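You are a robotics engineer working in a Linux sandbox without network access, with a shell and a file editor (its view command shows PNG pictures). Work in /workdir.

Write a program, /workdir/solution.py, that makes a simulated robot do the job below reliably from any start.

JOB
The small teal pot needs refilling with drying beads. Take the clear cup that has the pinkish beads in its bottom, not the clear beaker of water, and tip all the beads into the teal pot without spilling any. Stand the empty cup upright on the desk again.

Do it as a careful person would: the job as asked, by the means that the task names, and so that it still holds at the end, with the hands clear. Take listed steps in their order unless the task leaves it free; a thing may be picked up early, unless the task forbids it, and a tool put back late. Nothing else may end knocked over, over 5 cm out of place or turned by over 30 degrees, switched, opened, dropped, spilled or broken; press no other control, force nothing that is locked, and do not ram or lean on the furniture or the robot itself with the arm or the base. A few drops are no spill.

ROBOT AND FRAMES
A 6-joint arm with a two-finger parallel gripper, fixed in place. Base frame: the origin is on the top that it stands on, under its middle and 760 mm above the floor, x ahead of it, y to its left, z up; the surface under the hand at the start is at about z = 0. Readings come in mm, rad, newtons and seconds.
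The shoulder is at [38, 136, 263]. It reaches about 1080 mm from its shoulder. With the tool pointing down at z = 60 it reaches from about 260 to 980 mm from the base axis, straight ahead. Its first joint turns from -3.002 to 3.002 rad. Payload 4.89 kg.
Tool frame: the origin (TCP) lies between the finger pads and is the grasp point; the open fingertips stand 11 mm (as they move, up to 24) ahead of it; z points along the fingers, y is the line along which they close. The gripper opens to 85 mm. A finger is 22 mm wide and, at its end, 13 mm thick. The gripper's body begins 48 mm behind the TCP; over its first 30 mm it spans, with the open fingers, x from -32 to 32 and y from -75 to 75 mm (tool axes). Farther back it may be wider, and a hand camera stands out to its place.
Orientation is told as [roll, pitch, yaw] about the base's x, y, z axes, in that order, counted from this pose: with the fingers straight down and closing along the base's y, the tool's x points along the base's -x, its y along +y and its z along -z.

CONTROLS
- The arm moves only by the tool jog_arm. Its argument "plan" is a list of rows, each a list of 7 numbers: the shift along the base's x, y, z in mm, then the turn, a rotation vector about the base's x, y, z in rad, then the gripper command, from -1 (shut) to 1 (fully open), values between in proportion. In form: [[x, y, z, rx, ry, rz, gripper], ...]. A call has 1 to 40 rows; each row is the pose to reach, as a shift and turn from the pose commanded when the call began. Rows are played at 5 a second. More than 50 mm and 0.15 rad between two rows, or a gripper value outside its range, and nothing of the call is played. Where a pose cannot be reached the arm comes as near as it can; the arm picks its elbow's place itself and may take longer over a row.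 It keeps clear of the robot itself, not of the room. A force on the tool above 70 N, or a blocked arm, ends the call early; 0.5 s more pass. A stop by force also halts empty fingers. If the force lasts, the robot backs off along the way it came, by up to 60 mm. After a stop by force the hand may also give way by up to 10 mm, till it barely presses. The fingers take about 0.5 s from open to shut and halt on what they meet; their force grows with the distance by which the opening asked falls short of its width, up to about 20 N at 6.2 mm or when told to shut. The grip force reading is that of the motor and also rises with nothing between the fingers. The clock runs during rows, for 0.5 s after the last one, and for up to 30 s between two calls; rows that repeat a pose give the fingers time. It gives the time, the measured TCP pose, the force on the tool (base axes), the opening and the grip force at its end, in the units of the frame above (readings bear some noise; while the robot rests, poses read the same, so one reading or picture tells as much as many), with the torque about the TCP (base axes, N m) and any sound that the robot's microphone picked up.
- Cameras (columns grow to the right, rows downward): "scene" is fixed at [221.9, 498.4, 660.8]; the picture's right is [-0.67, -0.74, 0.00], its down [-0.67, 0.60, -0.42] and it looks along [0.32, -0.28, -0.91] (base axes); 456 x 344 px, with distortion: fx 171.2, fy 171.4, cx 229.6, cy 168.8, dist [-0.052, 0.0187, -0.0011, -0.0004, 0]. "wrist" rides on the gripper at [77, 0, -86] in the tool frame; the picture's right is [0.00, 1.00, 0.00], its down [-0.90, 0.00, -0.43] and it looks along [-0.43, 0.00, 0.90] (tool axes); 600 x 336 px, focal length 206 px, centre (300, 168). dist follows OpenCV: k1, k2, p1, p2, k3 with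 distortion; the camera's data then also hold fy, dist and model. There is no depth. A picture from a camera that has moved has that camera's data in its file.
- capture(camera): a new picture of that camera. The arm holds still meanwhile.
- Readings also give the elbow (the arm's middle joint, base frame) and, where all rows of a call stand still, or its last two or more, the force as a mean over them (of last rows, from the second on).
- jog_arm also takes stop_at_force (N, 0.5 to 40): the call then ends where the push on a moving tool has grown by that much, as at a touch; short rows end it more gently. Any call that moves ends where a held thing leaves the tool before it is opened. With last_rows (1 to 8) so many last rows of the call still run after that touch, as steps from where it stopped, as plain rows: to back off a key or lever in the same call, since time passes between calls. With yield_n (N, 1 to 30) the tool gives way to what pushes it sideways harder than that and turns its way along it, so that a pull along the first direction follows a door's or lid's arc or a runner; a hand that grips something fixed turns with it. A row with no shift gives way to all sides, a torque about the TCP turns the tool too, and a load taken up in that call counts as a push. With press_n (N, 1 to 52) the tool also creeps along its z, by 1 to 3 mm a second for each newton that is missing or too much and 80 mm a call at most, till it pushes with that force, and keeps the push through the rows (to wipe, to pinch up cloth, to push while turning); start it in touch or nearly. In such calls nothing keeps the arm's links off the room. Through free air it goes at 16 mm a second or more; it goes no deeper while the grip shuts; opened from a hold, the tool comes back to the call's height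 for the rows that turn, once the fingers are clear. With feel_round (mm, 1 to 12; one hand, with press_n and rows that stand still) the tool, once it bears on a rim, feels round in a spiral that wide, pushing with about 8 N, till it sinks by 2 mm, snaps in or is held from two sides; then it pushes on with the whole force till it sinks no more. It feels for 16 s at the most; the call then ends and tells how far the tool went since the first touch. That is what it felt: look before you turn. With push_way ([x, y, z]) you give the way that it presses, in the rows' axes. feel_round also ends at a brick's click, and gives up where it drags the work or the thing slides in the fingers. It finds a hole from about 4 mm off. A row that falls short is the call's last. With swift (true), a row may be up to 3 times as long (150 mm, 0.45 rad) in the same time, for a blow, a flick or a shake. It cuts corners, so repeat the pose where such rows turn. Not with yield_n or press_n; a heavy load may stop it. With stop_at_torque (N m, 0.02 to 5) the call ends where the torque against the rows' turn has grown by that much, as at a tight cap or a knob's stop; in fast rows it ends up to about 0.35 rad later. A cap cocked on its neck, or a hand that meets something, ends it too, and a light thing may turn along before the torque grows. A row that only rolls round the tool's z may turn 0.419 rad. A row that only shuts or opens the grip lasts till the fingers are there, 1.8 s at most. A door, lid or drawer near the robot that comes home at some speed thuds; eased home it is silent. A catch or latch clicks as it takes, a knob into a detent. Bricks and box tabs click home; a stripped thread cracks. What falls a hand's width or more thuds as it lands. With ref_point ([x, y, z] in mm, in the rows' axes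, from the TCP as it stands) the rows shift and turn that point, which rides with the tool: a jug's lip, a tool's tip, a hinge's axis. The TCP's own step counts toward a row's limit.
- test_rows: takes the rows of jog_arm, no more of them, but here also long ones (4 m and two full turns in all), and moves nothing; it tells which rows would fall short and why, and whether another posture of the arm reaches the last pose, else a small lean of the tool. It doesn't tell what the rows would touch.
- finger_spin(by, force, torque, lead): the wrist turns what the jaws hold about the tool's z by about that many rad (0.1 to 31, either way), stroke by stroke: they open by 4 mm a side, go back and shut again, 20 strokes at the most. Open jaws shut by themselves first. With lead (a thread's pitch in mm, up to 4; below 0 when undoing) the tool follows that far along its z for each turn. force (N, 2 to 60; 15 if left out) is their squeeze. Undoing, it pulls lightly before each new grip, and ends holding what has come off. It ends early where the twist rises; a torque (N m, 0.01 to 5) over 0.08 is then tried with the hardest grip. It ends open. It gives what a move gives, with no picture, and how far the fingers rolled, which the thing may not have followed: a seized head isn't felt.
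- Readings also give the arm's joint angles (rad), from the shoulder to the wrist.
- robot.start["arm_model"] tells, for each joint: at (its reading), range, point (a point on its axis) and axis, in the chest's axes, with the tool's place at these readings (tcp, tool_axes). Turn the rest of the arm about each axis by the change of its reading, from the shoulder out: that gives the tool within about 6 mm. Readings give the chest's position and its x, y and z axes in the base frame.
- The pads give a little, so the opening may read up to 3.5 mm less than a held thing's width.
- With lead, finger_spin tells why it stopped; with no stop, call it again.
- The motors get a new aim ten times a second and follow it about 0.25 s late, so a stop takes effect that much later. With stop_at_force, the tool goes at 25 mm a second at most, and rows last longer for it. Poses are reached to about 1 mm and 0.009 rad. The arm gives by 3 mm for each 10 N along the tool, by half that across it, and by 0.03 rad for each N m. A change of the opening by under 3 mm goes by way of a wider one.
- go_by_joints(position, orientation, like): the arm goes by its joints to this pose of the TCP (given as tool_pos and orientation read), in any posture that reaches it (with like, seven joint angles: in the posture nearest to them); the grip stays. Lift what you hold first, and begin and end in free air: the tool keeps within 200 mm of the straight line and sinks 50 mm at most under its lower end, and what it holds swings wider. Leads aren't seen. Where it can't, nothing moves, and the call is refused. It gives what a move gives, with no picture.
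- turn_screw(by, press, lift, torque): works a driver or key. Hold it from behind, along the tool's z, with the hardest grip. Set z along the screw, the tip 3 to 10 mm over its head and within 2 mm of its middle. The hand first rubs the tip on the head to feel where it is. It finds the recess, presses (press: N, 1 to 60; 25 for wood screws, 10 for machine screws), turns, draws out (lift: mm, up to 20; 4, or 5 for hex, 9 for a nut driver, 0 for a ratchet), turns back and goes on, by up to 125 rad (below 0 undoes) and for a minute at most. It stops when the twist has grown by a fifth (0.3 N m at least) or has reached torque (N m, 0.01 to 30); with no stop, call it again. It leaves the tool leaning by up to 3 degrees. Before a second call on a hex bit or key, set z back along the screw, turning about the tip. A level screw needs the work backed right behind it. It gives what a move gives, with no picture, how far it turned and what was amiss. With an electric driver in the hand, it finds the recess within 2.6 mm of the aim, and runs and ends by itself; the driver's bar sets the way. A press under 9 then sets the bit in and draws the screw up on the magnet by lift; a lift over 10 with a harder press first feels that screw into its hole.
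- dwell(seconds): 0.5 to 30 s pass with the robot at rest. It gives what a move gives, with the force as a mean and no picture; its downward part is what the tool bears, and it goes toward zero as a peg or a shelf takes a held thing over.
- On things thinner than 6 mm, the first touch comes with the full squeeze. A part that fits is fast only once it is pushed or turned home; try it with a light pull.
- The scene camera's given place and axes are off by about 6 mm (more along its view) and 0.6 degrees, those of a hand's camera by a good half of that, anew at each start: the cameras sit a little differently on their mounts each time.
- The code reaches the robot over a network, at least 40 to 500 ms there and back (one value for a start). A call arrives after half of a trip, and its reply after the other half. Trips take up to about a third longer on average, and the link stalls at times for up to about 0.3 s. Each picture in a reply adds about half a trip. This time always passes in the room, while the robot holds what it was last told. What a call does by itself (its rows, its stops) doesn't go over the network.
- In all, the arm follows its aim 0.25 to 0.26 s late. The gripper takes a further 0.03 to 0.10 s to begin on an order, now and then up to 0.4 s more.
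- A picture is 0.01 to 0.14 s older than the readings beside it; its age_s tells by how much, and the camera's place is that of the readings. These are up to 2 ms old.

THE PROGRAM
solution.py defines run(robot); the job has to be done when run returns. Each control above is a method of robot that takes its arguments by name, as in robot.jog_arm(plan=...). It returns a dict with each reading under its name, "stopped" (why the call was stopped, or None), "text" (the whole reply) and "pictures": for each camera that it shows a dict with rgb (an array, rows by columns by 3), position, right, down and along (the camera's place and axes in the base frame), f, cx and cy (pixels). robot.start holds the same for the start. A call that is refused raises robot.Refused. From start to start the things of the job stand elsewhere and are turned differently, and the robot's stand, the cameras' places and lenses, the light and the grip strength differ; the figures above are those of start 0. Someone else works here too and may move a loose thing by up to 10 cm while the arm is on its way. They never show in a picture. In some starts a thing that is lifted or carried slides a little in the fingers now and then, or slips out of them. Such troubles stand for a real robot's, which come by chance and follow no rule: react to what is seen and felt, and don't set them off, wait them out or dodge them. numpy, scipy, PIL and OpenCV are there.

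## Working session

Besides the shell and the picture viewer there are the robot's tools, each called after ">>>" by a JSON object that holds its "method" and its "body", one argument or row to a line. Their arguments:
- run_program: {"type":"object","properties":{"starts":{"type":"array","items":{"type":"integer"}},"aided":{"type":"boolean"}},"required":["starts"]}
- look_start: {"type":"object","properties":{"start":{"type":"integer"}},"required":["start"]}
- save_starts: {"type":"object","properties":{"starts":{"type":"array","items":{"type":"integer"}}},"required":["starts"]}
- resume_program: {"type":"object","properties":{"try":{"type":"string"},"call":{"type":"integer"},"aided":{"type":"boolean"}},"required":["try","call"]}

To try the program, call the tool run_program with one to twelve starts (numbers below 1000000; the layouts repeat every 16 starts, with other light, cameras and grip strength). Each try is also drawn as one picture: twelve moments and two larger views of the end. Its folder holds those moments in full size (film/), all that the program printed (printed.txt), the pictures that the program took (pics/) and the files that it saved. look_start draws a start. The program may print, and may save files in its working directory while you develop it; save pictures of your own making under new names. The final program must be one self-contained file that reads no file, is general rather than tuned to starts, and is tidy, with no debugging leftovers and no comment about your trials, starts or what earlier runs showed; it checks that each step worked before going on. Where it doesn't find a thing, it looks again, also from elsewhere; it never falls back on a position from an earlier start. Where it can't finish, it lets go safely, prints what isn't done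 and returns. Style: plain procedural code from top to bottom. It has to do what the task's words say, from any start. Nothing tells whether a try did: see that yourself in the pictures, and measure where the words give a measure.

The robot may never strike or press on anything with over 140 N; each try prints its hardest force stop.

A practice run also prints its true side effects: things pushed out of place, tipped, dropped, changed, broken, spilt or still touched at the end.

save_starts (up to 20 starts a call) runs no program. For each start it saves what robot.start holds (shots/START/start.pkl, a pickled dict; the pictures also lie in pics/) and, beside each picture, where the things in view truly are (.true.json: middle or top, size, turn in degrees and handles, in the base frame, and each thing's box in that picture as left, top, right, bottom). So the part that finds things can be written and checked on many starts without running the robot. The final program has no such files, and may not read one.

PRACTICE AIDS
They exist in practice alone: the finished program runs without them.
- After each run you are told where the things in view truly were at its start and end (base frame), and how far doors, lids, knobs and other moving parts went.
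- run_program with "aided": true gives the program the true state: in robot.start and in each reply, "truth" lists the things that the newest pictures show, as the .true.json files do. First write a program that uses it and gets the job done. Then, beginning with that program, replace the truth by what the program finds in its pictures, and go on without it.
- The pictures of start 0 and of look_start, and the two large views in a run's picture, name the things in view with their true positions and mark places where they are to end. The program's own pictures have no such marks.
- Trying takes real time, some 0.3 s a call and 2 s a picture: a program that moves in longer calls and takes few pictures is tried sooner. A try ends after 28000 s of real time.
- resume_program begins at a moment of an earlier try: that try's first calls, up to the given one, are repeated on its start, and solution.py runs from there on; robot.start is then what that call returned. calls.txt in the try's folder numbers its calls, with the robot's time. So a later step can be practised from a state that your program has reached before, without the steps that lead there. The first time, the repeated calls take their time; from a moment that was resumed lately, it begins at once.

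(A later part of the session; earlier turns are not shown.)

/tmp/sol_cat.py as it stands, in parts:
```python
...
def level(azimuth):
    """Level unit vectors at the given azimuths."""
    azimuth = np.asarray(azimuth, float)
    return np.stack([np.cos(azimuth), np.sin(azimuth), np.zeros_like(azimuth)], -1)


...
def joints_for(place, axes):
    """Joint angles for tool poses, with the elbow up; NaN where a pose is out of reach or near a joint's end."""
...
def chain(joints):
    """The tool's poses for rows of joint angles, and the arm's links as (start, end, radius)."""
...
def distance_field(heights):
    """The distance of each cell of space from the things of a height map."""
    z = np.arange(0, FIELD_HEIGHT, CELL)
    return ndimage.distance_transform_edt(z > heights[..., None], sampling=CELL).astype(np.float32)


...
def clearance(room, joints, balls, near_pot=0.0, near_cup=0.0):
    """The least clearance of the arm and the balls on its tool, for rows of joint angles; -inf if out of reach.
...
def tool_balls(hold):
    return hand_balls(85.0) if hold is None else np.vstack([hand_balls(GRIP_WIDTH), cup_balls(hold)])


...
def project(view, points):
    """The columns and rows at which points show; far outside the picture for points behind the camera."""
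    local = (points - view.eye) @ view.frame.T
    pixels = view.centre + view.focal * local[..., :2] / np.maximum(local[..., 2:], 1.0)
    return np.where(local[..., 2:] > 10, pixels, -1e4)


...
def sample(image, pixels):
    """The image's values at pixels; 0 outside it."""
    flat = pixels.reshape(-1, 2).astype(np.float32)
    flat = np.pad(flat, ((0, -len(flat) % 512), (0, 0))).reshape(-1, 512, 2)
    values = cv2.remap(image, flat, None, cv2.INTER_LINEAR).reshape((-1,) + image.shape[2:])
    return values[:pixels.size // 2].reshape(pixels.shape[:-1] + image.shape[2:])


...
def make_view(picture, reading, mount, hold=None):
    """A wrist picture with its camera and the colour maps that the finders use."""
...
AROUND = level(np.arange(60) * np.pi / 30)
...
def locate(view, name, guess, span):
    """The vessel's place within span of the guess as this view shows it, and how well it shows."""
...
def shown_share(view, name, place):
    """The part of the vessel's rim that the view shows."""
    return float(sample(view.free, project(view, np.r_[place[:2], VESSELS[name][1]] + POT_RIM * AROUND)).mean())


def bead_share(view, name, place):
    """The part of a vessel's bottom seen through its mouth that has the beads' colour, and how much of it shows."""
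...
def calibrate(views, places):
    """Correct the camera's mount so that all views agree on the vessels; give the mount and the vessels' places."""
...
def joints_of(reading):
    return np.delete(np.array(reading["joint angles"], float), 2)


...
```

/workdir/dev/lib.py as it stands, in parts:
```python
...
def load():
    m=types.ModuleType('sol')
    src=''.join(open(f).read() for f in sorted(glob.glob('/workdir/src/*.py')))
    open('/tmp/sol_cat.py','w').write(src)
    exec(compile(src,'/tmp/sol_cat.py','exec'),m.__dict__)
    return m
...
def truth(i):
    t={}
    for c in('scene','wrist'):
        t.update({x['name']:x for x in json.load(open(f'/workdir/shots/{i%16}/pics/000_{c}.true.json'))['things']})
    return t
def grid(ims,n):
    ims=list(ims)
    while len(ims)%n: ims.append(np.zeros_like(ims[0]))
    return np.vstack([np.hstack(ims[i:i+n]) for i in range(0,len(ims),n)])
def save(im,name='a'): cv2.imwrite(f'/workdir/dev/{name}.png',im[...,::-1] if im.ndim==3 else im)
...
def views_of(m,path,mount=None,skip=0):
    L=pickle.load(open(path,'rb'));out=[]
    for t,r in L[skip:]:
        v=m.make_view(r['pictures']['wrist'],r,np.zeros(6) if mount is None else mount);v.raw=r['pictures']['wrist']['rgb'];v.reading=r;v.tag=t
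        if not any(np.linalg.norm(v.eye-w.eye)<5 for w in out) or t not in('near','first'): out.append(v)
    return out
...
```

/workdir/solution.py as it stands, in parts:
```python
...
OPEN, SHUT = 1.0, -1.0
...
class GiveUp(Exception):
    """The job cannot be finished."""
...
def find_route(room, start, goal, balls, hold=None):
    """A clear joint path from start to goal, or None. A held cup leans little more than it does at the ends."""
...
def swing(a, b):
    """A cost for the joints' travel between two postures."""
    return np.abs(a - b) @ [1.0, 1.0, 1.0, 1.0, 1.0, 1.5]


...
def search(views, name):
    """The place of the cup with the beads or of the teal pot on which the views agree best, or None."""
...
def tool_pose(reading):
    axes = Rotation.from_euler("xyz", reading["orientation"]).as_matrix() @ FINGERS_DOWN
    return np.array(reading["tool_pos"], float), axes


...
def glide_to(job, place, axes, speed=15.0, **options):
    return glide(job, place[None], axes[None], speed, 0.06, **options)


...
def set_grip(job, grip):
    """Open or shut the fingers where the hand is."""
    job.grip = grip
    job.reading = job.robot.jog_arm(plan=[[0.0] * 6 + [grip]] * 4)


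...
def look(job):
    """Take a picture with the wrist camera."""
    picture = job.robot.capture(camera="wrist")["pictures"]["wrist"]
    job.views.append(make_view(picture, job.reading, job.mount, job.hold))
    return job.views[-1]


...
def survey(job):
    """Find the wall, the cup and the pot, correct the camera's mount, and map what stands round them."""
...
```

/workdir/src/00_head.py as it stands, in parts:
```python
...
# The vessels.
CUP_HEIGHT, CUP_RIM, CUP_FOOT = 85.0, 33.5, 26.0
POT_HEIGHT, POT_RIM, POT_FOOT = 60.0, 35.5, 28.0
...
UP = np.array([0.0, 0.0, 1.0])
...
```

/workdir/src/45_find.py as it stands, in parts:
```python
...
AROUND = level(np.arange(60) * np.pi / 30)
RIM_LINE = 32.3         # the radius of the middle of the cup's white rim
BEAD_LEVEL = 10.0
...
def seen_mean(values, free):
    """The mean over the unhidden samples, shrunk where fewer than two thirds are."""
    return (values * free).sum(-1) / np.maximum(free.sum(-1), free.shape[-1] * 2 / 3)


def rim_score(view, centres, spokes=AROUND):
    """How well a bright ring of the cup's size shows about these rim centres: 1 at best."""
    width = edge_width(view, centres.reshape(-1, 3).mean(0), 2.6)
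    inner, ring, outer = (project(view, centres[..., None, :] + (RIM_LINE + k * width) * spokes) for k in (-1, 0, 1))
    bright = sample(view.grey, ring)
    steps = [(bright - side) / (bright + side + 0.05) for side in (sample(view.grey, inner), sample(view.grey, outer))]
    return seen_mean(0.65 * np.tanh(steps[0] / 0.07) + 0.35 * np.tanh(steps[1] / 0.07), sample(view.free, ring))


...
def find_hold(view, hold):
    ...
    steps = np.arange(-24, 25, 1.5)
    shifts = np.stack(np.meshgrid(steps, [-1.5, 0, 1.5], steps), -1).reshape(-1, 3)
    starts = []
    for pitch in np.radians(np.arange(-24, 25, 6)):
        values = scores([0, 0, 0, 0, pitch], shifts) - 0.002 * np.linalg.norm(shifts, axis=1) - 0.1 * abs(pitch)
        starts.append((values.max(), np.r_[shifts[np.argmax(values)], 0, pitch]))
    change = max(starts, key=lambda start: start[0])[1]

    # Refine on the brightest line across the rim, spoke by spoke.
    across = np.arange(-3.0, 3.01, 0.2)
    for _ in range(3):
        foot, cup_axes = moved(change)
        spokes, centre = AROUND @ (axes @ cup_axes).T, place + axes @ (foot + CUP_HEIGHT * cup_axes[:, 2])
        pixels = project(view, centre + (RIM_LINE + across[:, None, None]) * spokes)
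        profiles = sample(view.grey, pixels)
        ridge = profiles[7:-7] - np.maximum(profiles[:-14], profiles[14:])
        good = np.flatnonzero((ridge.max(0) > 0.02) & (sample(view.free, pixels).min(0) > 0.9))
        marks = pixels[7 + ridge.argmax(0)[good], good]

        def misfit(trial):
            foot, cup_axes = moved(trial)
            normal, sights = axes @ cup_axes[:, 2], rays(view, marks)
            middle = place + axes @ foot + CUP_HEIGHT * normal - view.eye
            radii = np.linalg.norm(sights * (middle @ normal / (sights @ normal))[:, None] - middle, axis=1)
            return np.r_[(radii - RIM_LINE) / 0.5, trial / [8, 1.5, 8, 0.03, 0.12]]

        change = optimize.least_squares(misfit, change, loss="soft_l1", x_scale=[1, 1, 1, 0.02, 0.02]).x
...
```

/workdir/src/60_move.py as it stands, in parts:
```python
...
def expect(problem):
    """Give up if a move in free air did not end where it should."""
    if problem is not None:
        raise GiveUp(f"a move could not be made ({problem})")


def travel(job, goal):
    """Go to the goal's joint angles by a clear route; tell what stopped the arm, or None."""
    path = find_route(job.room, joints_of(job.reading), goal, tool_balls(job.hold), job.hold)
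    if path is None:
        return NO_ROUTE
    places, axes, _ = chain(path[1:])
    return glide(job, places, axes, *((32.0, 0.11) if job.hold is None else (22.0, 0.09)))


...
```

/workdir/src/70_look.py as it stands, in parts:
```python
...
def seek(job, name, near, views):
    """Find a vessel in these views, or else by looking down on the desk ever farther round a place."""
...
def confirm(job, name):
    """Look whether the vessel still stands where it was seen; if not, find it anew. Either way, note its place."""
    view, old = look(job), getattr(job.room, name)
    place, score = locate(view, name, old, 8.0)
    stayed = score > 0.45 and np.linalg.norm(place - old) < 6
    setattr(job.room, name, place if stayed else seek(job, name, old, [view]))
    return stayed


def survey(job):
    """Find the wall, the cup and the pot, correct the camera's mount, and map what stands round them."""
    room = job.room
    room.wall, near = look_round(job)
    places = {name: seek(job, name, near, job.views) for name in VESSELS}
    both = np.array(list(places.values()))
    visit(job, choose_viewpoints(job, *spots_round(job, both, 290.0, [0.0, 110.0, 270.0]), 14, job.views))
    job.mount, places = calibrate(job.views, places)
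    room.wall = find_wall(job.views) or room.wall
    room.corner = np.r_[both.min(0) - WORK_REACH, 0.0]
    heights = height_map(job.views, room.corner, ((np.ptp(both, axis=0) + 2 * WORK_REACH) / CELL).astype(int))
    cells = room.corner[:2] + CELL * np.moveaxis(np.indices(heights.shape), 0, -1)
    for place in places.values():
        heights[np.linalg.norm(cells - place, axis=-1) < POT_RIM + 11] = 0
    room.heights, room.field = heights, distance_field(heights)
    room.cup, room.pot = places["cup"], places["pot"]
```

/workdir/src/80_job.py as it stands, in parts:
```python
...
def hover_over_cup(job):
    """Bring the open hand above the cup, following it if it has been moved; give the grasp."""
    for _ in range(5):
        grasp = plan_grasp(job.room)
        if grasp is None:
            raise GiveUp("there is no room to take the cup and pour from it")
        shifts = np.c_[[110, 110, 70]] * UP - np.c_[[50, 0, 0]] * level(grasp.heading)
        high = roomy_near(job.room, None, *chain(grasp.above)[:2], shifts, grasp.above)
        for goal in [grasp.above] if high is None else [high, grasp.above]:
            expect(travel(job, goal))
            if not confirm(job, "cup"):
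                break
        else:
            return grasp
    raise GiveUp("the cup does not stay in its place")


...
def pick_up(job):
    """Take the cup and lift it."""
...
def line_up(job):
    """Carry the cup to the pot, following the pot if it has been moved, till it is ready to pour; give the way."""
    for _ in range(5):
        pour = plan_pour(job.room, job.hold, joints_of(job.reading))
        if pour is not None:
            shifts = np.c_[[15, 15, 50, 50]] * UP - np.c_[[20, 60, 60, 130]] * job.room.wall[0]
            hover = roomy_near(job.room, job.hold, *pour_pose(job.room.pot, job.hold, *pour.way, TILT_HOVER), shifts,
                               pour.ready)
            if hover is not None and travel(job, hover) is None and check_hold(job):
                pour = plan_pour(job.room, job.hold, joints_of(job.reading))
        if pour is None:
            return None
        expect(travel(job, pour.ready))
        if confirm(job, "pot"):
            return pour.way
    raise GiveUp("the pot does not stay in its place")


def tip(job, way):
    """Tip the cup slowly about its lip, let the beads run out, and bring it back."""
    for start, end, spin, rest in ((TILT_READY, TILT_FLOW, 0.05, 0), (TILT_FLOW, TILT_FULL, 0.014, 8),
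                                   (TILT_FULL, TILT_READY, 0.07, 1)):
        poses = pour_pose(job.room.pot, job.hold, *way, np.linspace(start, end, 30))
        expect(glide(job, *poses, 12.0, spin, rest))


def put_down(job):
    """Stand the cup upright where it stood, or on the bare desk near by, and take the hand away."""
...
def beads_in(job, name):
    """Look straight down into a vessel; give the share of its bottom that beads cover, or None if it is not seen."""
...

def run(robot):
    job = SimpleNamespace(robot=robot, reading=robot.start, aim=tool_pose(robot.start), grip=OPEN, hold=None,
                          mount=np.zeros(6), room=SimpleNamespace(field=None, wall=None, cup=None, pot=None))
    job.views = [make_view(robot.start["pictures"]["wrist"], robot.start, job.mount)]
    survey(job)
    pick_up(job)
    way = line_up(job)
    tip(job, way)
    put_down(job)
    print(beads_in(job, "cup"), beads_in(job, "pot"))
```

```bash
cd /workdir; sed -n '/^survey/,$p' runs/012_start2/trace.txt | head -24 | cut -c1-200; cat > dev/pic.py <<'E'
from lib import *
L=pickle.load(open(f'/workdir/runs/{sys.argv[1]}/log.pkl','rb'))
ks=[int(a) for a in sys.argv[2:]];ims=[]
for k in ks:
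    im=L[k][1]['pictures']['wrist']['rgb'].copy();cv2.putText(im,f'{k} {L[k][0]}',(4,16),0,.55,(255,0,0),2);ims.append(im)
save(grid(ims,min(3,len(ims))))
E
cd dev; python3 pic.py 012_start2 18 19 20
```

```text
survey [32s] None [101.85, 498.46] [226.54, 392.99] [0.71, 0.71, 0.0] 678.5 18
plan_grasp [2s] slope 30.0 head 300.0 gap 42.5
  jog 30 110.0 [79.0, 538.0, 119.0] w 85.3 f [-0.6, 0.6, 0.7]  
  pic 18 confirm {'cup': [101.0, 499.0, 43.0, 0], 'pot': [226.0, 392.0, 30.0, 0]}
  jog 19 115.2 [30.0, 469.0, 370.0] w 85.3 f [-1.0, 0.7, 0.0]  
  pic 19 visit {'cup': [101.0, 499.0, 43.0, 0], 'pot': [226.0, 392.0, 30.0, 0]}
seek [1s] cup [101.89, 498.61]
confirm [1s] cup False [101.89, 498.61]
plan_grasp [2s] slope 30.0 head 300.0 gap 42.5
  jog 19 122.2 [79.0, 538.0, 118.0] w 85.3 f [0.6, -0.5, 0.4]  
  pic 20 confirm {'cup': [101.0, 499.0, 43.0, 0], 'pot': [226.0, 392.0, 30.0, 0]}
  jog 18 127.1 [92.0, 510.0, 329.0] w 85.3 f [0.0, -0.1, -0.4]  
  pic 21 visit {'cup': [101.0, 499.0, 43.0, 0], 'pot': [226.0, 392.0, 30.0, 0]}
seek [1s] cup [101.82, 498.76]
confirm [1s] cup False [101.82, 498.76]
plan_grasp [2s] slope 30.0 head 300.0 gap 42.5
  jog 18 134.0 [79.0, 538.0, 120.0] w 85.3 f [0.0, 0.7, -0.3]  
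  pic 22 confirm {'cup': [101.0, 499.0, 43.0, 0], 'pot': [226.0, 392.0, 30.0, 0]}
  jog 16 138.6 [135.0, 495.0, 355.0] w 85.3 f [0.3, -0.2, -0.2]  
  pic 23 visit {'cup': [101.0, 499.0, 43.0, 0], 'pot': [226.0, 392.0, 30.0, 0]}
seek [1s] cup [101.18, 498.89]
confirm [1s] cup False [101.18, 498.89]
plan_grasp [2s] slope 30.0 head 300.0 gap 42.5
  jog 16 145.1 [78.0, 538.0, 119.0] w 85.3 f [0.4, 0.0, 0.5]  
```

View /workdir/dev/a.png

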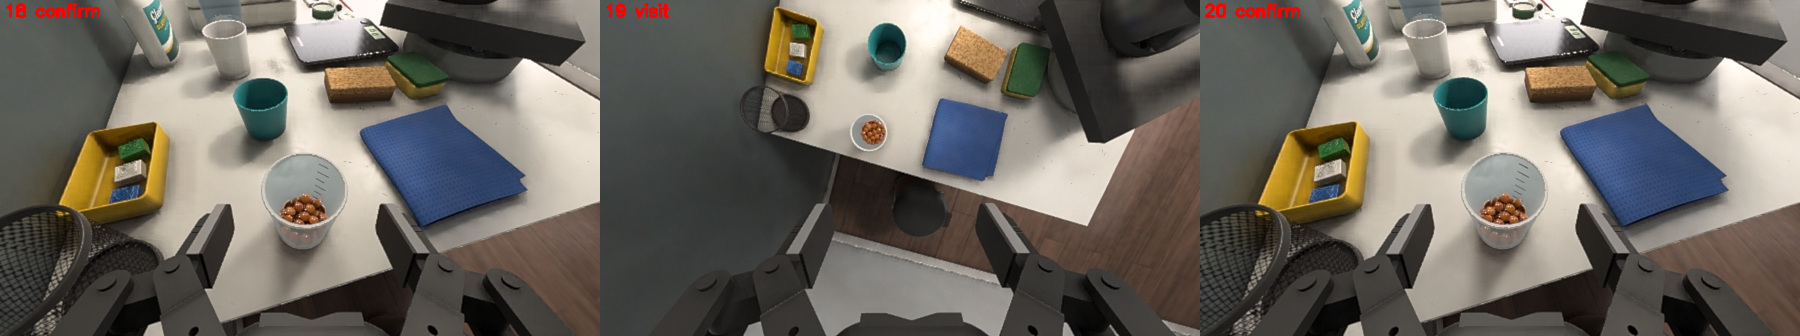

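```bash
cd /workdir/dev; cat > t22.py <<'E'
from lib import *
m=load()
run='012_start2'
L=pickle.load(open(f'../runs/{run}/log.pkl','rb'));rm=pickle.load(open(f'../runs/{run}/room.pkl','rb'))
ims=[]
for k in (18,19,21,23):
    r=L[k][1];v=m.make_view(r['pictures']['wrist'],r,rm['mount'])
    print(k,m.locate(v,'cup',np.array([101.,499]),8),m.bead_share(v,'cup',np.array([101.,499])))
    c=m.project(v,np.array([101,499,70.])).astype(int);h=60 if k==18 else 30
    ims.append(cv2.resize(r['pictures']['wrist']['rgb'][c[1]-h:c[1]+h,c[0]-h:c[0]+h],(420,420),interpolation=cv2.INTER_CUBIC))
    if k==18:
        p=m.locate(v,'cup',np.array([101.,499]),8)[0]
        for a in range(0,60,10): print((m.sample(v.grey,m.project(v,np.r_[p,85]+np.arange(27,39.)[:,None]*m.AROUND[a]))*100).round())
        room=types.SimpleNamespace(**rm);room.field=m.distance_field(room.heights);q=m.joints_of(r);P,R,_=m.chain(q)
        sh=np.c_[[110,110,70]]*m.UP-np.c_[[50,0,0]]*m.level(np.radians(300));J=m.joints_for(P+sh,R);print(q.round(2).tolist(),J.round(2).tolist(),m.clearance(room,J,m.tool_balls(None)))
save(grid(ims,4))
E
python3 t22.py
```

```text
18 (array([102.5, 499. ]), 0.31824150681495667) (0.8516530394554138, 0.4997205138206482)
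[76. 76. 75. 74. 74. 80. 89. 91. 88. 85. 84. 82.]
[71. 71. 73. 74. 76. 84. 94. 90. 83. 93. 94. 94.]
[36. 32. 23. 11. 15. 54. 91. 91. 65. 49. 46. 47.]
[68. 69. 71. 72. 74. 81. 94. 88. 88. 96. 97. 96.]
[ 73.  73.  73.  72.  70.  74.  88.  97. 101. 102. 102. 102.]
[ 81.  80.  78.  75.  70.  74.  90.  99. 104. 106. 107. 108.]
[1.5, 0.87, 1.27, 1.19, 2.07, -0.33] [[1.54, 0.87, 0.97, 0.87, 2.04, -0.3], [1.5, 0.75, 1.19, 0.98, 2.07, -0.33], [1.5, 0.79, 1.23, 1.06, 2.07, -0.33]] [-37.2 -18.4   5.1]
19 (array([101.9, 498.7]), 0.7448351979255676) (0.9158934354782104, 1.0)
21 (array([101.9, 499. ]), 0.6905718445777893) (0.8844860196113586, 1.0)
23 (array([101.3, 499. ]), 0.6767460703849792) (0.8670255541801453, 1.0)
```

View /workdir/dev/a.png

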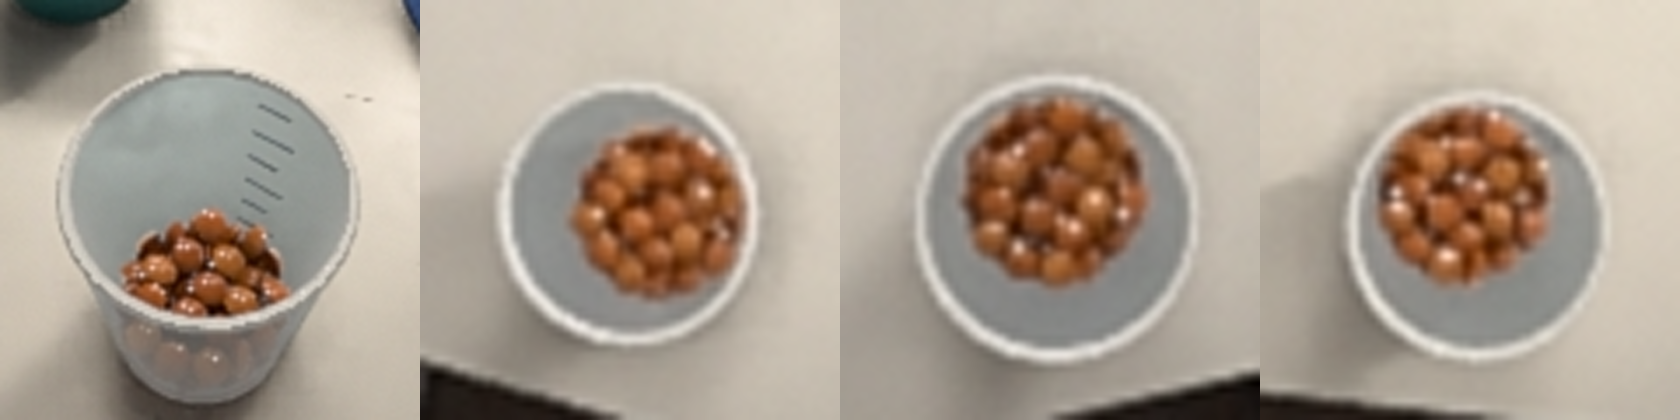

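```bash
cd /workdir/dev; cat > t23.py <<'E'
from lib import *
m=load()
rr=np.arange(26,40,.1)
for run in ('009_start13','009_start8','009_start3','009_start6','009_start14','011_start0','011_start5','011_start13','012_start2','005_start8','006_start8'):
    i=int(run.split('start')[1]);V=views_of(m,f'../runs/{run}/log.pkl') if run[:3] not in('005','006') else None
    t=truth(i);P={n:np.array(t['desiccant '+n]['centre'][:2]) for n in('cup','pot')}
    if V is None:
        L=pickle.load(open(f'../runs/{run}/log.pkl','rb'));V=[m.make_view(r['pictures']['wrist'],r,np.zeros(6)) for tag,r in L if tag in('above','pre','at','shut')];mount=np.zeros(6);Q=P
    else: mount,Q=m.calibrate(V,P)
    s=''
    for v in V:
        if m.shown_share(v,'cup',Q['cup'])<.75: continue
        p,sc=m.locate(v,'cup',Q['cup'],6)
        px=m.project(v,np.r_[p,85]+rr[:,None,None]*m.AROUND);f=m.sample(v.free,px).min(0)>.9
        prof=np.median(m.sample(v.grey,px)[:,f],1);g=np.gradient(prof);d=(np.r_[p,85]-v.eye)@v.frame[2]
        k=np.argmax(g);s+=f' {d:.0f}:{rr[k]:.1f}/{rr[k+np.argmax(prof[k:k+40])]:.1f}'
    print(run,mount[:3],np.degrees(mount[3:]),s[:170])
E
python3 t23.py
```

```text
009_start13 [0.8 0.1 0.1] [ 0.2  0.1 -0.4]  460:31.6/33.1 327:31.6/33.0 329:31.3/32.9 343:31.5/33.2 343:31.3/33.6 352:31.6/35.5 421:31.3/33.3 389:31.7/33.3
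009_start8 [ 3.4 -0.7 -3. ] [-0.1 -0.4  0. ]  358:31.2/33.5 346:31.2/33.1 345:31.4/33.8 440:30.8/33.3 431:31.3/33.2 487:30.5/33.2
009_start3 [-2.8  1.   3.1] [-0.1  0.1  0.2]  386:31.8/33.6 326:31.8/33.4 338:32.0/33.3 340:31.6/33.4 350:32.2/33.5 360:31.4/33.3 474:31.9/33.1 447:31.7/32.8 441:31.3/32.9 433:31.3/33.2
009_start6 [-1.2 -0.3  4.2] [ 0.  -0.1  0. ]  466:30.9/33.2 334:31.4/33.9 338:30.6/33.5 350:31.1/33.2 479:29.6/32.3 451:28.8/32.7 444:30.1/33.2
009_start14 [ 1.   2.2 -1.7] [-0.1 -0.   0.1]  420:29.7/33.6 319:30.9/34.7 346:31.2/35.1 347:31.1/35.0 358:30.9/34.3 469:29.5/33.0 443:28.3/32.2 439:30.3/33.5 415:30.6/34.5 423:31.4/34.1
011_start0 [ 2.7 -2.8  3.8] [ 0.2 -0.1 -0.5]  277:30.9/33.0 262:30.4/32.8 365:31.4/34.5 305:31.7/33.2 464:30.3/33.1 487:30.1/33.1 401:30.2/32.9 462:30.8/33.8 433:31.3/33.5 502:31.1/35.0 567:29.7/33.5 572:31.3/34.6 4
011_start5 [ 2.7 -1.1 -0.3] [-0.6 -0.  -0. ]  483:29.9/33.0 353:31.9/33.1 285:31.5/33.2 479:30.8/33.2 542:29.5/32.7 522:30.4/33.1 406:31.2/33.2 395:30.9/33.0 419:31.3/33.2 452:31.8/33.7 419:31.5/33.6 471:31.2/33.6 4
011_start13 [ 0.3 -0.4  0.3] [ 0.1  0.1 -0.4]  460:29.6/33.0 468:31.7/33.6 472:32.0/33.2 483:31.4/33.1 436:30.6/33.6 481:32.3/33.7 492:32.0/33.5 515:32.2/33.4 531:30.9/33.7 493:31.1/33.6 441:30.7/33.5 462:30.5/33.6 5
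012_start2 [ 0.1 -3.8 -0.6] [-0.3  0.2 -0.1]  361:31.7/34.6 342:31.3/33.5 275:31.9/33.1 502:30.3/33.0 516:31.0/33.0 480:31.5/33.1 417:31.3/34.6 404:30.9/33.1 420:31.5/33.9 442:31.6/33.6 443:32.0/35.9 490:30.6/34.5 5
005_start8 [0. 0. 0.] [0. 0. 0.]  256:31.3/32.8 152:30.8/32.7
006_start8 [0. 0. 0.] [0. 0. 0.]  248:31.2/32.7 153:30.6/32.5 93:30.9/32.3
```

```bash
cd /workdir; python3 - <<'E'
p='/workdir/src/00_head.py';s=open(p).read()
s=s.replace("85.0, 33.5, 26.0","85.0, 34.0, 26.0");open(p,'w').write(s)
p='/workdir/src/45_find.py';s=open(p).read()
s=s.replace("RIM_LINE = 32.3         # the radius of the middle of the cup's white rim","RIM_INSIDE, RIM_LINE = 31.8, 33.2       # the radii of the inner edge and the middle of the cup's white rim")
s=s.replace('''    return seen_mean(0.65 * np.tanh(steps[0] / 0.07) + 0.35 * np.tanh(steps[1] / 0.07), sample(view.free, ring))''','''    values = 0.7 * np.tanh(steps[0] / 0.07) + 0.3 * np.tanh(np.maximum(steps[1], -0.01) / 0.07)
    return seen_mean(values, sample(view.free, ring))''')
s=s.replace("# Refine on the brightest line across the rim, spoke by spoke.\n    across = np.arange(-3.0, 3.01, 0.2)","# Refine on the rim's inner edge, spoke by spoke.\n    across = np.arange(-2.4, 2.41, 0.1)")
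s=s.replace("centre + (RIM_LINE + across[:, None, None]) * spokes","centre + (RIM_INSIDE + across[:, None, None]) * spokes")
s=s.replace('''        ridge = profiles[7:-7] - np.maximum(profiles[:-14], profiles[14:])
        good = np.flatnonzero((ridge.max(0) > 0.02) & (sample(view.free, pixels).min(0) > 0.9))
        marks = pixels[7 + ridge.argmax(0)[good], good]
''','''        rise = profiles[10:] - profiles[:-10]
        good = np.flatnonzero((rise.max(0) > 0.03) & (sample(view.free, pixels).min(0) > 0.9))
        marks = pixels[5 + rise.argmax(0)[good], good]
''').replace("(radii - RIM_LINE) / 0.5","(radii - RIM_INSIDE) / 0.4")
open(p,'w').write(s)
p='/workdir/src/70_look.py';s=open(p).read()
a=s.index("    stayed = score > 0.45");b=s.index("def survey")
s=s[:a]+'''    if score < 0.42 or np.linalg.norm(place - old) > 6:
        place = seek(job, name, old, [view])
    setattr(job.room, name, place)
    return np.linalg.norm(place - old) < 6


'''+s[b:]
open(p,'w').write(s)
p='/workdir/src/80_job.py';s=open(p).read()
s=s.replace('''        shifts = np.c_[[110, 110, 70]] * UP - np.c_[[50, 0, 0]] * level(grasp.heading)
''','''        shifts = np.array([rise * UP - back * level(grasp.heading) - away * job.room.wall[0]
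                           for away in (0, 30, 60) for rise in (110, 70) for back in (50, 0)])
''')
s=s.replace('''        else:
            return grasp
''','''        else:
            expect(travel(job, grasp.above))
            return grasp
''').replace('''        if confirm(job, "pot"):
''','''        if confirm(job, "pot"):
            expect(travel(job, pour.ready))
''')
open(p,'w').write(s)
p='/workdir/src/60_move.py';s=open(p).read()
s=s.replace('''    path = find_route(''','''    if swing(joints_of(job.reading), goal) < 0.06:
        return None
    path = find_route(''')
open(p,'w').write(s)
E
cd dev; sed -i 's/r,np.zeros(6))/r,np.array([3.4,-.7,-3,-.002,-.007,0]))/' t21.py; python3 t21.py | grep -E 'shut|lift| 45 |back|down' | cut -c1-90; python3 t22.py | grep array; python3 t12.py | cut -d'|' -f2,3 | cut -c1-52 | paste - - ; cd ..; cat src/*.py dev/x6.py > solution.py
```

```text
18 (array([102.8, 498.4]), 0.752902626991272) (0.8458107113838196, 0.5366126298904419)
19 (array([102. , 498.7]), 0.8596339821815491) (0.9158934354782104, 1.0)
21 (array([101.9, 498.7]), 0.8538206219673157) (0.8844860196113586, 1.0)
23 (array([101.3, 498.7]), 0.816730260848999) (0.8670255541801453, 1.0)
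 cup None shown 0.72 | pot None shown 0.00 0.9 0.1s	 cup 5.1 shown 0.78 | pot 3.3 shown 1.00 0.8 0.1s
 cup 3.0 shown 1.00 | pot 3.3 shown 1.00 0.4 0.1s	 cup 3.0 shown 1.00 | pot 2.6 shown 1.00 0.5 0.1s
 cup 6.6 shown 1.00 | pot 9.0 shown 1.00 0.6 0.1s	 cup None shown 1.00 | pot 2.1 shown 0.60 0.7 0.0s
 cup None shown 1.00 | pot 0.9 shown 1.00 0.7 0.0s	 cup None shown 0.00 | pot None shown 0.25 0.8 0.0s
 cup None shown 0.00 | pot None shown 0.00 0.8 0.0s	 cup 6.5 shown 1.00 | pot 5.2 shown 1.00 0.6 0.1s
 cup None shown 0.00 | pot 1.2 shown 1.00 0.7 0.1s	 cup None shown 0.38 | pot 8.0 shown 1.00 0.5 0.1s
 cup 6.4 shown 1.00 | pot 6.1 shown 1.00 0.6 0.1s	 cup None shown 1.00 | pot None shown 0.52 0.5 0.0s
 cup 4.8 shown 1.00 | pot 2.3 shown 1.00 0.6 0.1s	 cup 1.4 shown 1.00 | pot 6.6 shown 1.00 0.6 0.1s
 cup None shown 1.00 | pot 4.3 shown 1.00 1.0 0.1s	 cup 0.5 shown 1.00 | pot 2.4 shown 1.00 5.1 1.2s
 cup None shown 0.00 | pot None shown 0.09 1.0 0.0s	 cup 2.3 shown 1.00 | pot 2.8 shown 1.00 3.9 0.8s
 cup 3.0 shown 1.00 | pot 2.6 shown 1.00 0.8 0.2s	 cup 3.0 shown 1.00 | pot 2.6 shown 1.00 3.6 1.2s
 cup None shown 1.00 | pot 0.9 shown 1.00 0.8 0.1s	 cup 3.0 shown 1.00 | pot 0.9 shown 1.00 3.6 0.6s
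 cup 4.8 shown 1.00 | pot 2.3 shown 1.00 1.0 0.2s	 cup 4.8 shown 1.00 | pot 2.3 shown 1.00 4.9 1.0s
 cup None shown 0.00 | pot 1.2 shown 1.00 0.9 0.2s	 cup 3.5 shown 1.00 | pot 1.2 shown 1.00 2.6 0.6sTraceback (most recent call last):
  File "/workdir/dev/t21.py", line 11, in <module>
    t0=time.time();h0=m.usual_hold(np.radians(sl));h,sc=m.find_hold(v,h0)
                      ^^^^^^^^^^^^
AttributeError: module 'sol' has no attribute 'usual_hold'
```

>>> {"method": "run_program", "body": {
  "starts": [2],
  "aided": true
}}

```text
start 2: the program ran to its end; ended at 174 s after 62 calls; force stops 0; side effects: none; picture: runs/013_start2/film.png
truly, at the start (base frame, mm): desiccant cup middle [101.0, 499.0, 43.0], turned -3.0 degrees; desiccant pot middle [226.0, 392.0, 30.0], turned 56.0 degrees; pen pot middle [223.0, 640.0, 49.0], turned -45.0 degrees; folded cleaning cloth middle [-14.0, 325.0, 10.0], turned -41.0 degrees; masking tape middle [424.0, 470.0, 515.0], turned 124.0 degrees; failed print middle [296.0, 578.0, 8.0], turned -45.0 degrees; failed print middle [320.0, 554.0, 10.0], turned -36.0 degrees; sanding block middle [138.0, 237.0, 15.0], turned 35.0 degrees; scrap tray middle [322.0, 555.0, 18.0], turned -45.0 degrees; wire brush middle [-26.0, 918.0, 423.0], turned 45.0 degrees; failed print middle [345.0, 529.0, 11.0], turned -27.0 degrees; masking tape middle [208.0, 685.0, 717.0], turned 124.0 degrees
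truly, at the end (base frame, mm): desiccant cup middle [100.0, 503.0, 43.0], turned -1.0 degrees; desiccant pot middle [226.0, 392.0, 30.0], turned 55.0 degrees; failed print middle [320.0, 554.0, 10.0], turned -36.0 degrees; failed print middle [345.0, 529.0, 11.0], turned -27.0 degrees; scrap tray middle [322.0, 555.0, 18.0], turned -45.0 degrees; failed print middle [296.0, 578.0, 8.0], turned -45.0 degrees; pen pot middle [223.0, 640.0, 49.0], turned -45.0 degrees; brush cup middle [368.0, 297.0, 38.0], turned -45.0 degrees; sanding block middle [138.0, 237.0, 15.0], turned 35.0 degrees; folded cleaning cloth middle [-14.0, 325.0, 10.0], turned -41.0 degrees; spray bottle trigger middle [501.0, 355.0, 225.0], turned to -0.0 degrees (shut 0.0, open 20.0); water beaker middle [435.0, 230.0, 55.0], turned -45.0 degrees; sponge middle [60.0, 159.0, 16.0]; spray bottle middle [527.0, 329.0, 135.0], turned -45.0 degrees; bench scale middle [237.0, 95.0, 9.0], turned -45.0 degrees; masking tape middle [424.0, 470.0, 515.0], turned 124.0 degrees
truly, parts that move: spray bottle trigger turns from 0 (shut) to 20 (open) degrees: -0 at the start, -0 to -0 on the way, -0 at the end; dryer lid turns from 0 (shut) to 95 (open) degrees: -0 at the start, -0 to -0 on the way, -0 at the end; bench scale tare button slides from 0 (shut) to 2 (open) mm: -0 at the start, -0 to -0 on the way, -0 at the end; dryer start key slides from 0 (shut) to 2 (open) mm: -0 at the start, -0 to -0 on the way, -0 at the end
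0.0 0.5958299040794373
```

```bash
cd /workdir; sed -n '/^survey/,$p' runs/013_start2/trace.txt | cut -c1-150; cd dev; python3 pic.py 013_start2 20 21 22 23 24 25
```

```text
survey [31s] None [101.92, 498.43] [226.55, 392.91] [0.71, 0.71, 0.0] 678.5 18
plan_grasp [2s] slope 30.0 head 300.0 gap 42.39
  jog 29 105.2 [58.0, 517.0, 189.0] w 85.3 f [-0.6, 0.5, 0.5]  
  pic 18 confirm {'cup': [101.0, 499.0, 43.0, 0], 'pot': [226.0, 392.0, 30.0, 0]}
confirm [0s] cup True [102.52, 498.43]
  jog 6 107.3 [79.0, 538.0, 119.0] w 85.3 f [-0.6, 0.5, -0.5]  
  pic 19 confirm {'cup': [101.0, 499.0, 43.0, 0], 'pot': [226.0, 392.0, 30.0, 0]}
confirm [0s] cup True [102.52, 498.13]
  jog 19 111.9 [102.0, 498.0, 57.0] w 85.3 f [-0.3, 0.3, -0.8]  
  jog 4 113.6 [102.0, 498.0, 57.0] w 65.2 f [0.5, -1.1, 0.1]  
  jog 9 116.0 [102.0, 498.0, 127.0] w 65.2 f [0.1, -0.2, -0.6]  
  pic 20 check_hold {'cup': [101.0, 497.0, 107.0, 2], 'pot': [226.0, 392.0, 30.0, 0]}
find_hold [1s] [18.68, -0.86, -9.08] slope 32.3 score 0.86
plan_pour [1s] dir,side [210.0, -15.0] extra 0.0 gap 25.83
  jog 28 123.9 [227.0, 377.0, 155.0] w 63.7 f [-0.3, -0.3, 0.0]  
  pic 21 check_hold {'cup': [230.0, 377.0, 141.0, 28], 'pot': [226.0, 392.0, 30.0, 0]}
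find_hold [1s] [27.59, -1.69, -12.18] slope 28.48 score 0.89
plan_pour [1s] dir,side [200.0, -15.0] extra 0.0 gap 26.1
  jog 14 128.9 [275.0, 413.0, 122.0] w 63.7 f [-0.1, -0.5, -0.5]  
  pic 22 confirm {'cup': [284.0, 416.0, 112.0, 59], 'pot': [226.0, 392.0, 30.0, 0]}
confirm [0s] pot True [227.45, 391.71]
  jog 14 132.5 [261.0, 408.0, 107.0] w 63.7 f [0.1, -0.4, -0.3]  
  jog 40 141.1 [239.0, 399.0, 116.0] w 63.7 f [-0.5, 0.1, -0.7]  
  jog 10 143.6 [239.0, 399.0, 116.0] w 63.7 f [-0.7, -0.7, -0.5]  
  jog 19 148.0 [276.0, 412.0, 122.0] w 63.7 f [0.6, -0.9, 0.4]  
plan_release [0s] head 307.5 gap 37.5
  jog 33 155.9 [99.0, 498.0, 125.0] w 63.7 f [0.4, 0.9, 0.1]  
  pic 23 check_hold {'cup': [101.0, 494.0, 112.0, 2], 'pot': [226.0, 392.0, 30.0, 0]}
find_hold [1s] [27.37, -1.19, -10.66] slope 32.51 score 0.86
  jog 8 159.0 [98.0, 502.0, 70.0] w 63.7 f [-0.3, 0.1, -0.4]  
  jog 18 161.5 [98.0, 502.0, 57.0] w 63.7 f [0.6, 0.5, 0.1] stopped in row 10: the force on the tool changed by as much as was asked; the commanded po
  jog 4 163.1 [98.0, 502.0, 57.0] w 85.3 f [-0.4, -0.2, 0.4]  
  jog 11 165.9 [71.0, 538.0, 119.0] w 85.3 f [0.8, -1.2, 0.0]  
  jog 15 170.0 [89.0, 575.0, 203.0] w 85.3 f [1.7, -0.2, -0.4]  
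  pic 24 visit {'cup': [100.0, 503.0, 43.0, 0], 'pot': [226.0, 392.0, 30.0, 0]}
beads_in [1s] cup 0.0
  jog 11 173.5 [207.0, 428.0, 175.0] w 85.3 f [-0.2, -0.2, -0.2]  
  pic 25 visit {'cup': [100.0, 503.0, 43.0, 0], 'pot': [226.0, 392.0, 30.0, 0]}
beads_in [1s] pot 0.6
```

View /workdir/dev/a.png

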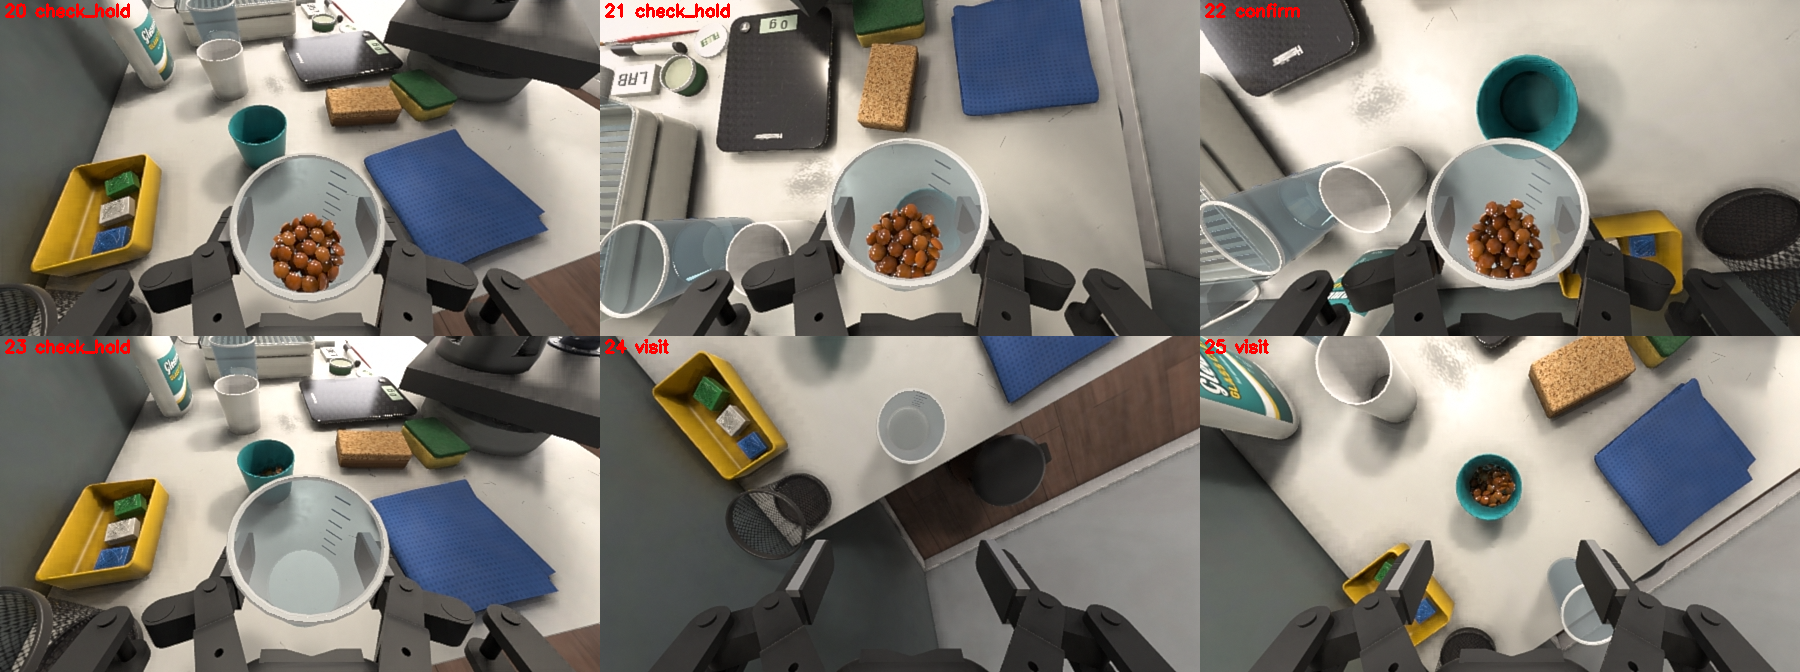

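```bash
cd /workdir; python3 - <<'E'
p='/workdir/src/80_job.py';s=open(p).read()
a=s.index('def run(robot)')
s=s[:a]+'''def recover(job):
    """After the cup has left the fingers: rise, open the hand and find the cup again."""
    near = job.aim[0][:2]
    job.hold = None
    expect(glide_to(job, job.aim[0] + 50 * UP, job.aim[1]))
    set_grip(job, OPEN)
    job.room.cup = seek(job, "cup", near, [look(job)])


def let_go(job):
    """Stand a held cup on the desk if that can be done, and lift the hand clear."""
    try:
        if job.hold is not None:
            put_down(job)
    except (GiveUp, Slipped, job.robot.Refused) as reason:
        print(f"The cup could not be put back: {reason}.")


def run(robot):
    job = SimpleNamespace(robot=robot, reading=robot.start, aim=tool_pose(robot.start), grip=OPEN, hold=None,
                          mount=np.zeros(6), room=SimpleNamespace(field=None, wall=None, cup=None, pot=None))
    job.views = [make_view(robot.start["pictures"]["wrist"], robot.start, job.mount)]
    try:
        survey(job)
        for _ in range(4):
            try:
                pick_up(job)
                way = line_up(job)
                if way is not None:
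                    tip(job, way)
                put_down(job)
            except Slipped:
                recover(job)
            left = beads_in(job, "cup")
            if left is None:
                raise GiveUp("I do not see the cup standing upright")
            if left < 0.008:
                break
        else:
            raise GiveUp("there are still beads in the cup")
        if (beads_in(job, "pot") or 0) < 0.2:
            raise GiveUp("I do not see the beads in the pot")
        print("The beads are in the pot and the empty cup stands upright.")
    except (GiveUp, robot.Refused) as reason:
        let_go(job)
        print(f"Not done: {reason}.")
'''
open(p,'w').write(s)
E
cat src/*.py dev/x6.py > solution.py; python3 -c "import solution"
cat > dev/sm.py <<'E'
"""Short summary of tries."""
import sys,glob,re
for pat in sys.argv[1:]:
  for d in sorted(glob.glob(f'/workdir/runs/{pat}*')):
    try: T=open(d+'/trace.txt').read().split('\n')
    except FileNotFoundError: continue
    out=[];w=None;seen={}
    for l in T:
        if l.startswith('  jog'):
            x=float(re.search(r' w (\S+)',l)[1])
            if w is not None and x<80 and abs(x-w)>.5: out.append(f'w{x}')
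            w=x
            if 'stopped' in l or 'sound' in l or 'press' in l or 'reach' in l or 'left' in l: out.append('!'+l.split(']',2)[2].strip()[:44])
        elif l.startswith('  pic'):
            D=eval(l[l.index('{'):])
            if 'pot' in D:
                if 'pot' in seen and max(abs(a-b) for a,b in zip(D['pot'][:3],seen['pot']))>1.5: out.append(f'POT@{l.split()[1]}{D["pot"]}')
                seen['pot']=D['pot']
            if 'cup' in D and w is not None and (w>80 or w<50):
                if 'cup' in seen and max(abs(a-b) for a,b in zip(D['cup'][:3],seen['cup']))>6: out.append(f'CUP@{l.split()[1]}{D["cup"]}')
                seen['cup']=D['cup']
        elif l.startswith('find_hold'):
            v=[float(x) for x in re.findall(r'-?\d+\.\d+',l)];out.append(f'h({v[0]:.0f},{v[2]:.0f},{v[3]:.0f}°,{v[4]:.2f})')
        elif l.startswith(('plan','beads')) or 'False' in l:
            out.append(re.sub(r'\[\d+s\] |plan_|\.0\b','',re.sub(r'(\d+)\.\d\d?\b(?<!0\.\d\d)',r'\1',l) if l.startswith('plan') else l).replace('dir,side ',''))
    print(d.split('/')[-1],'; '.join(out))
E
python3 dev/sm.py 013
```

```text
013_start2 grasp slope 30 head 300 gap 42; w65.2; h(19,-9,32°,0.86); pour [210, -15] extra 0 gap 25; w63.7; h(28,-12,28°,0.89); pour [200, -15] extra 0 gap 26; release head 307 gap 37; h(27,-11,33°,0.86); !stopped in row 10: the force on the tool cha; beads_in cup 0; beads_in pot 0.6
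```

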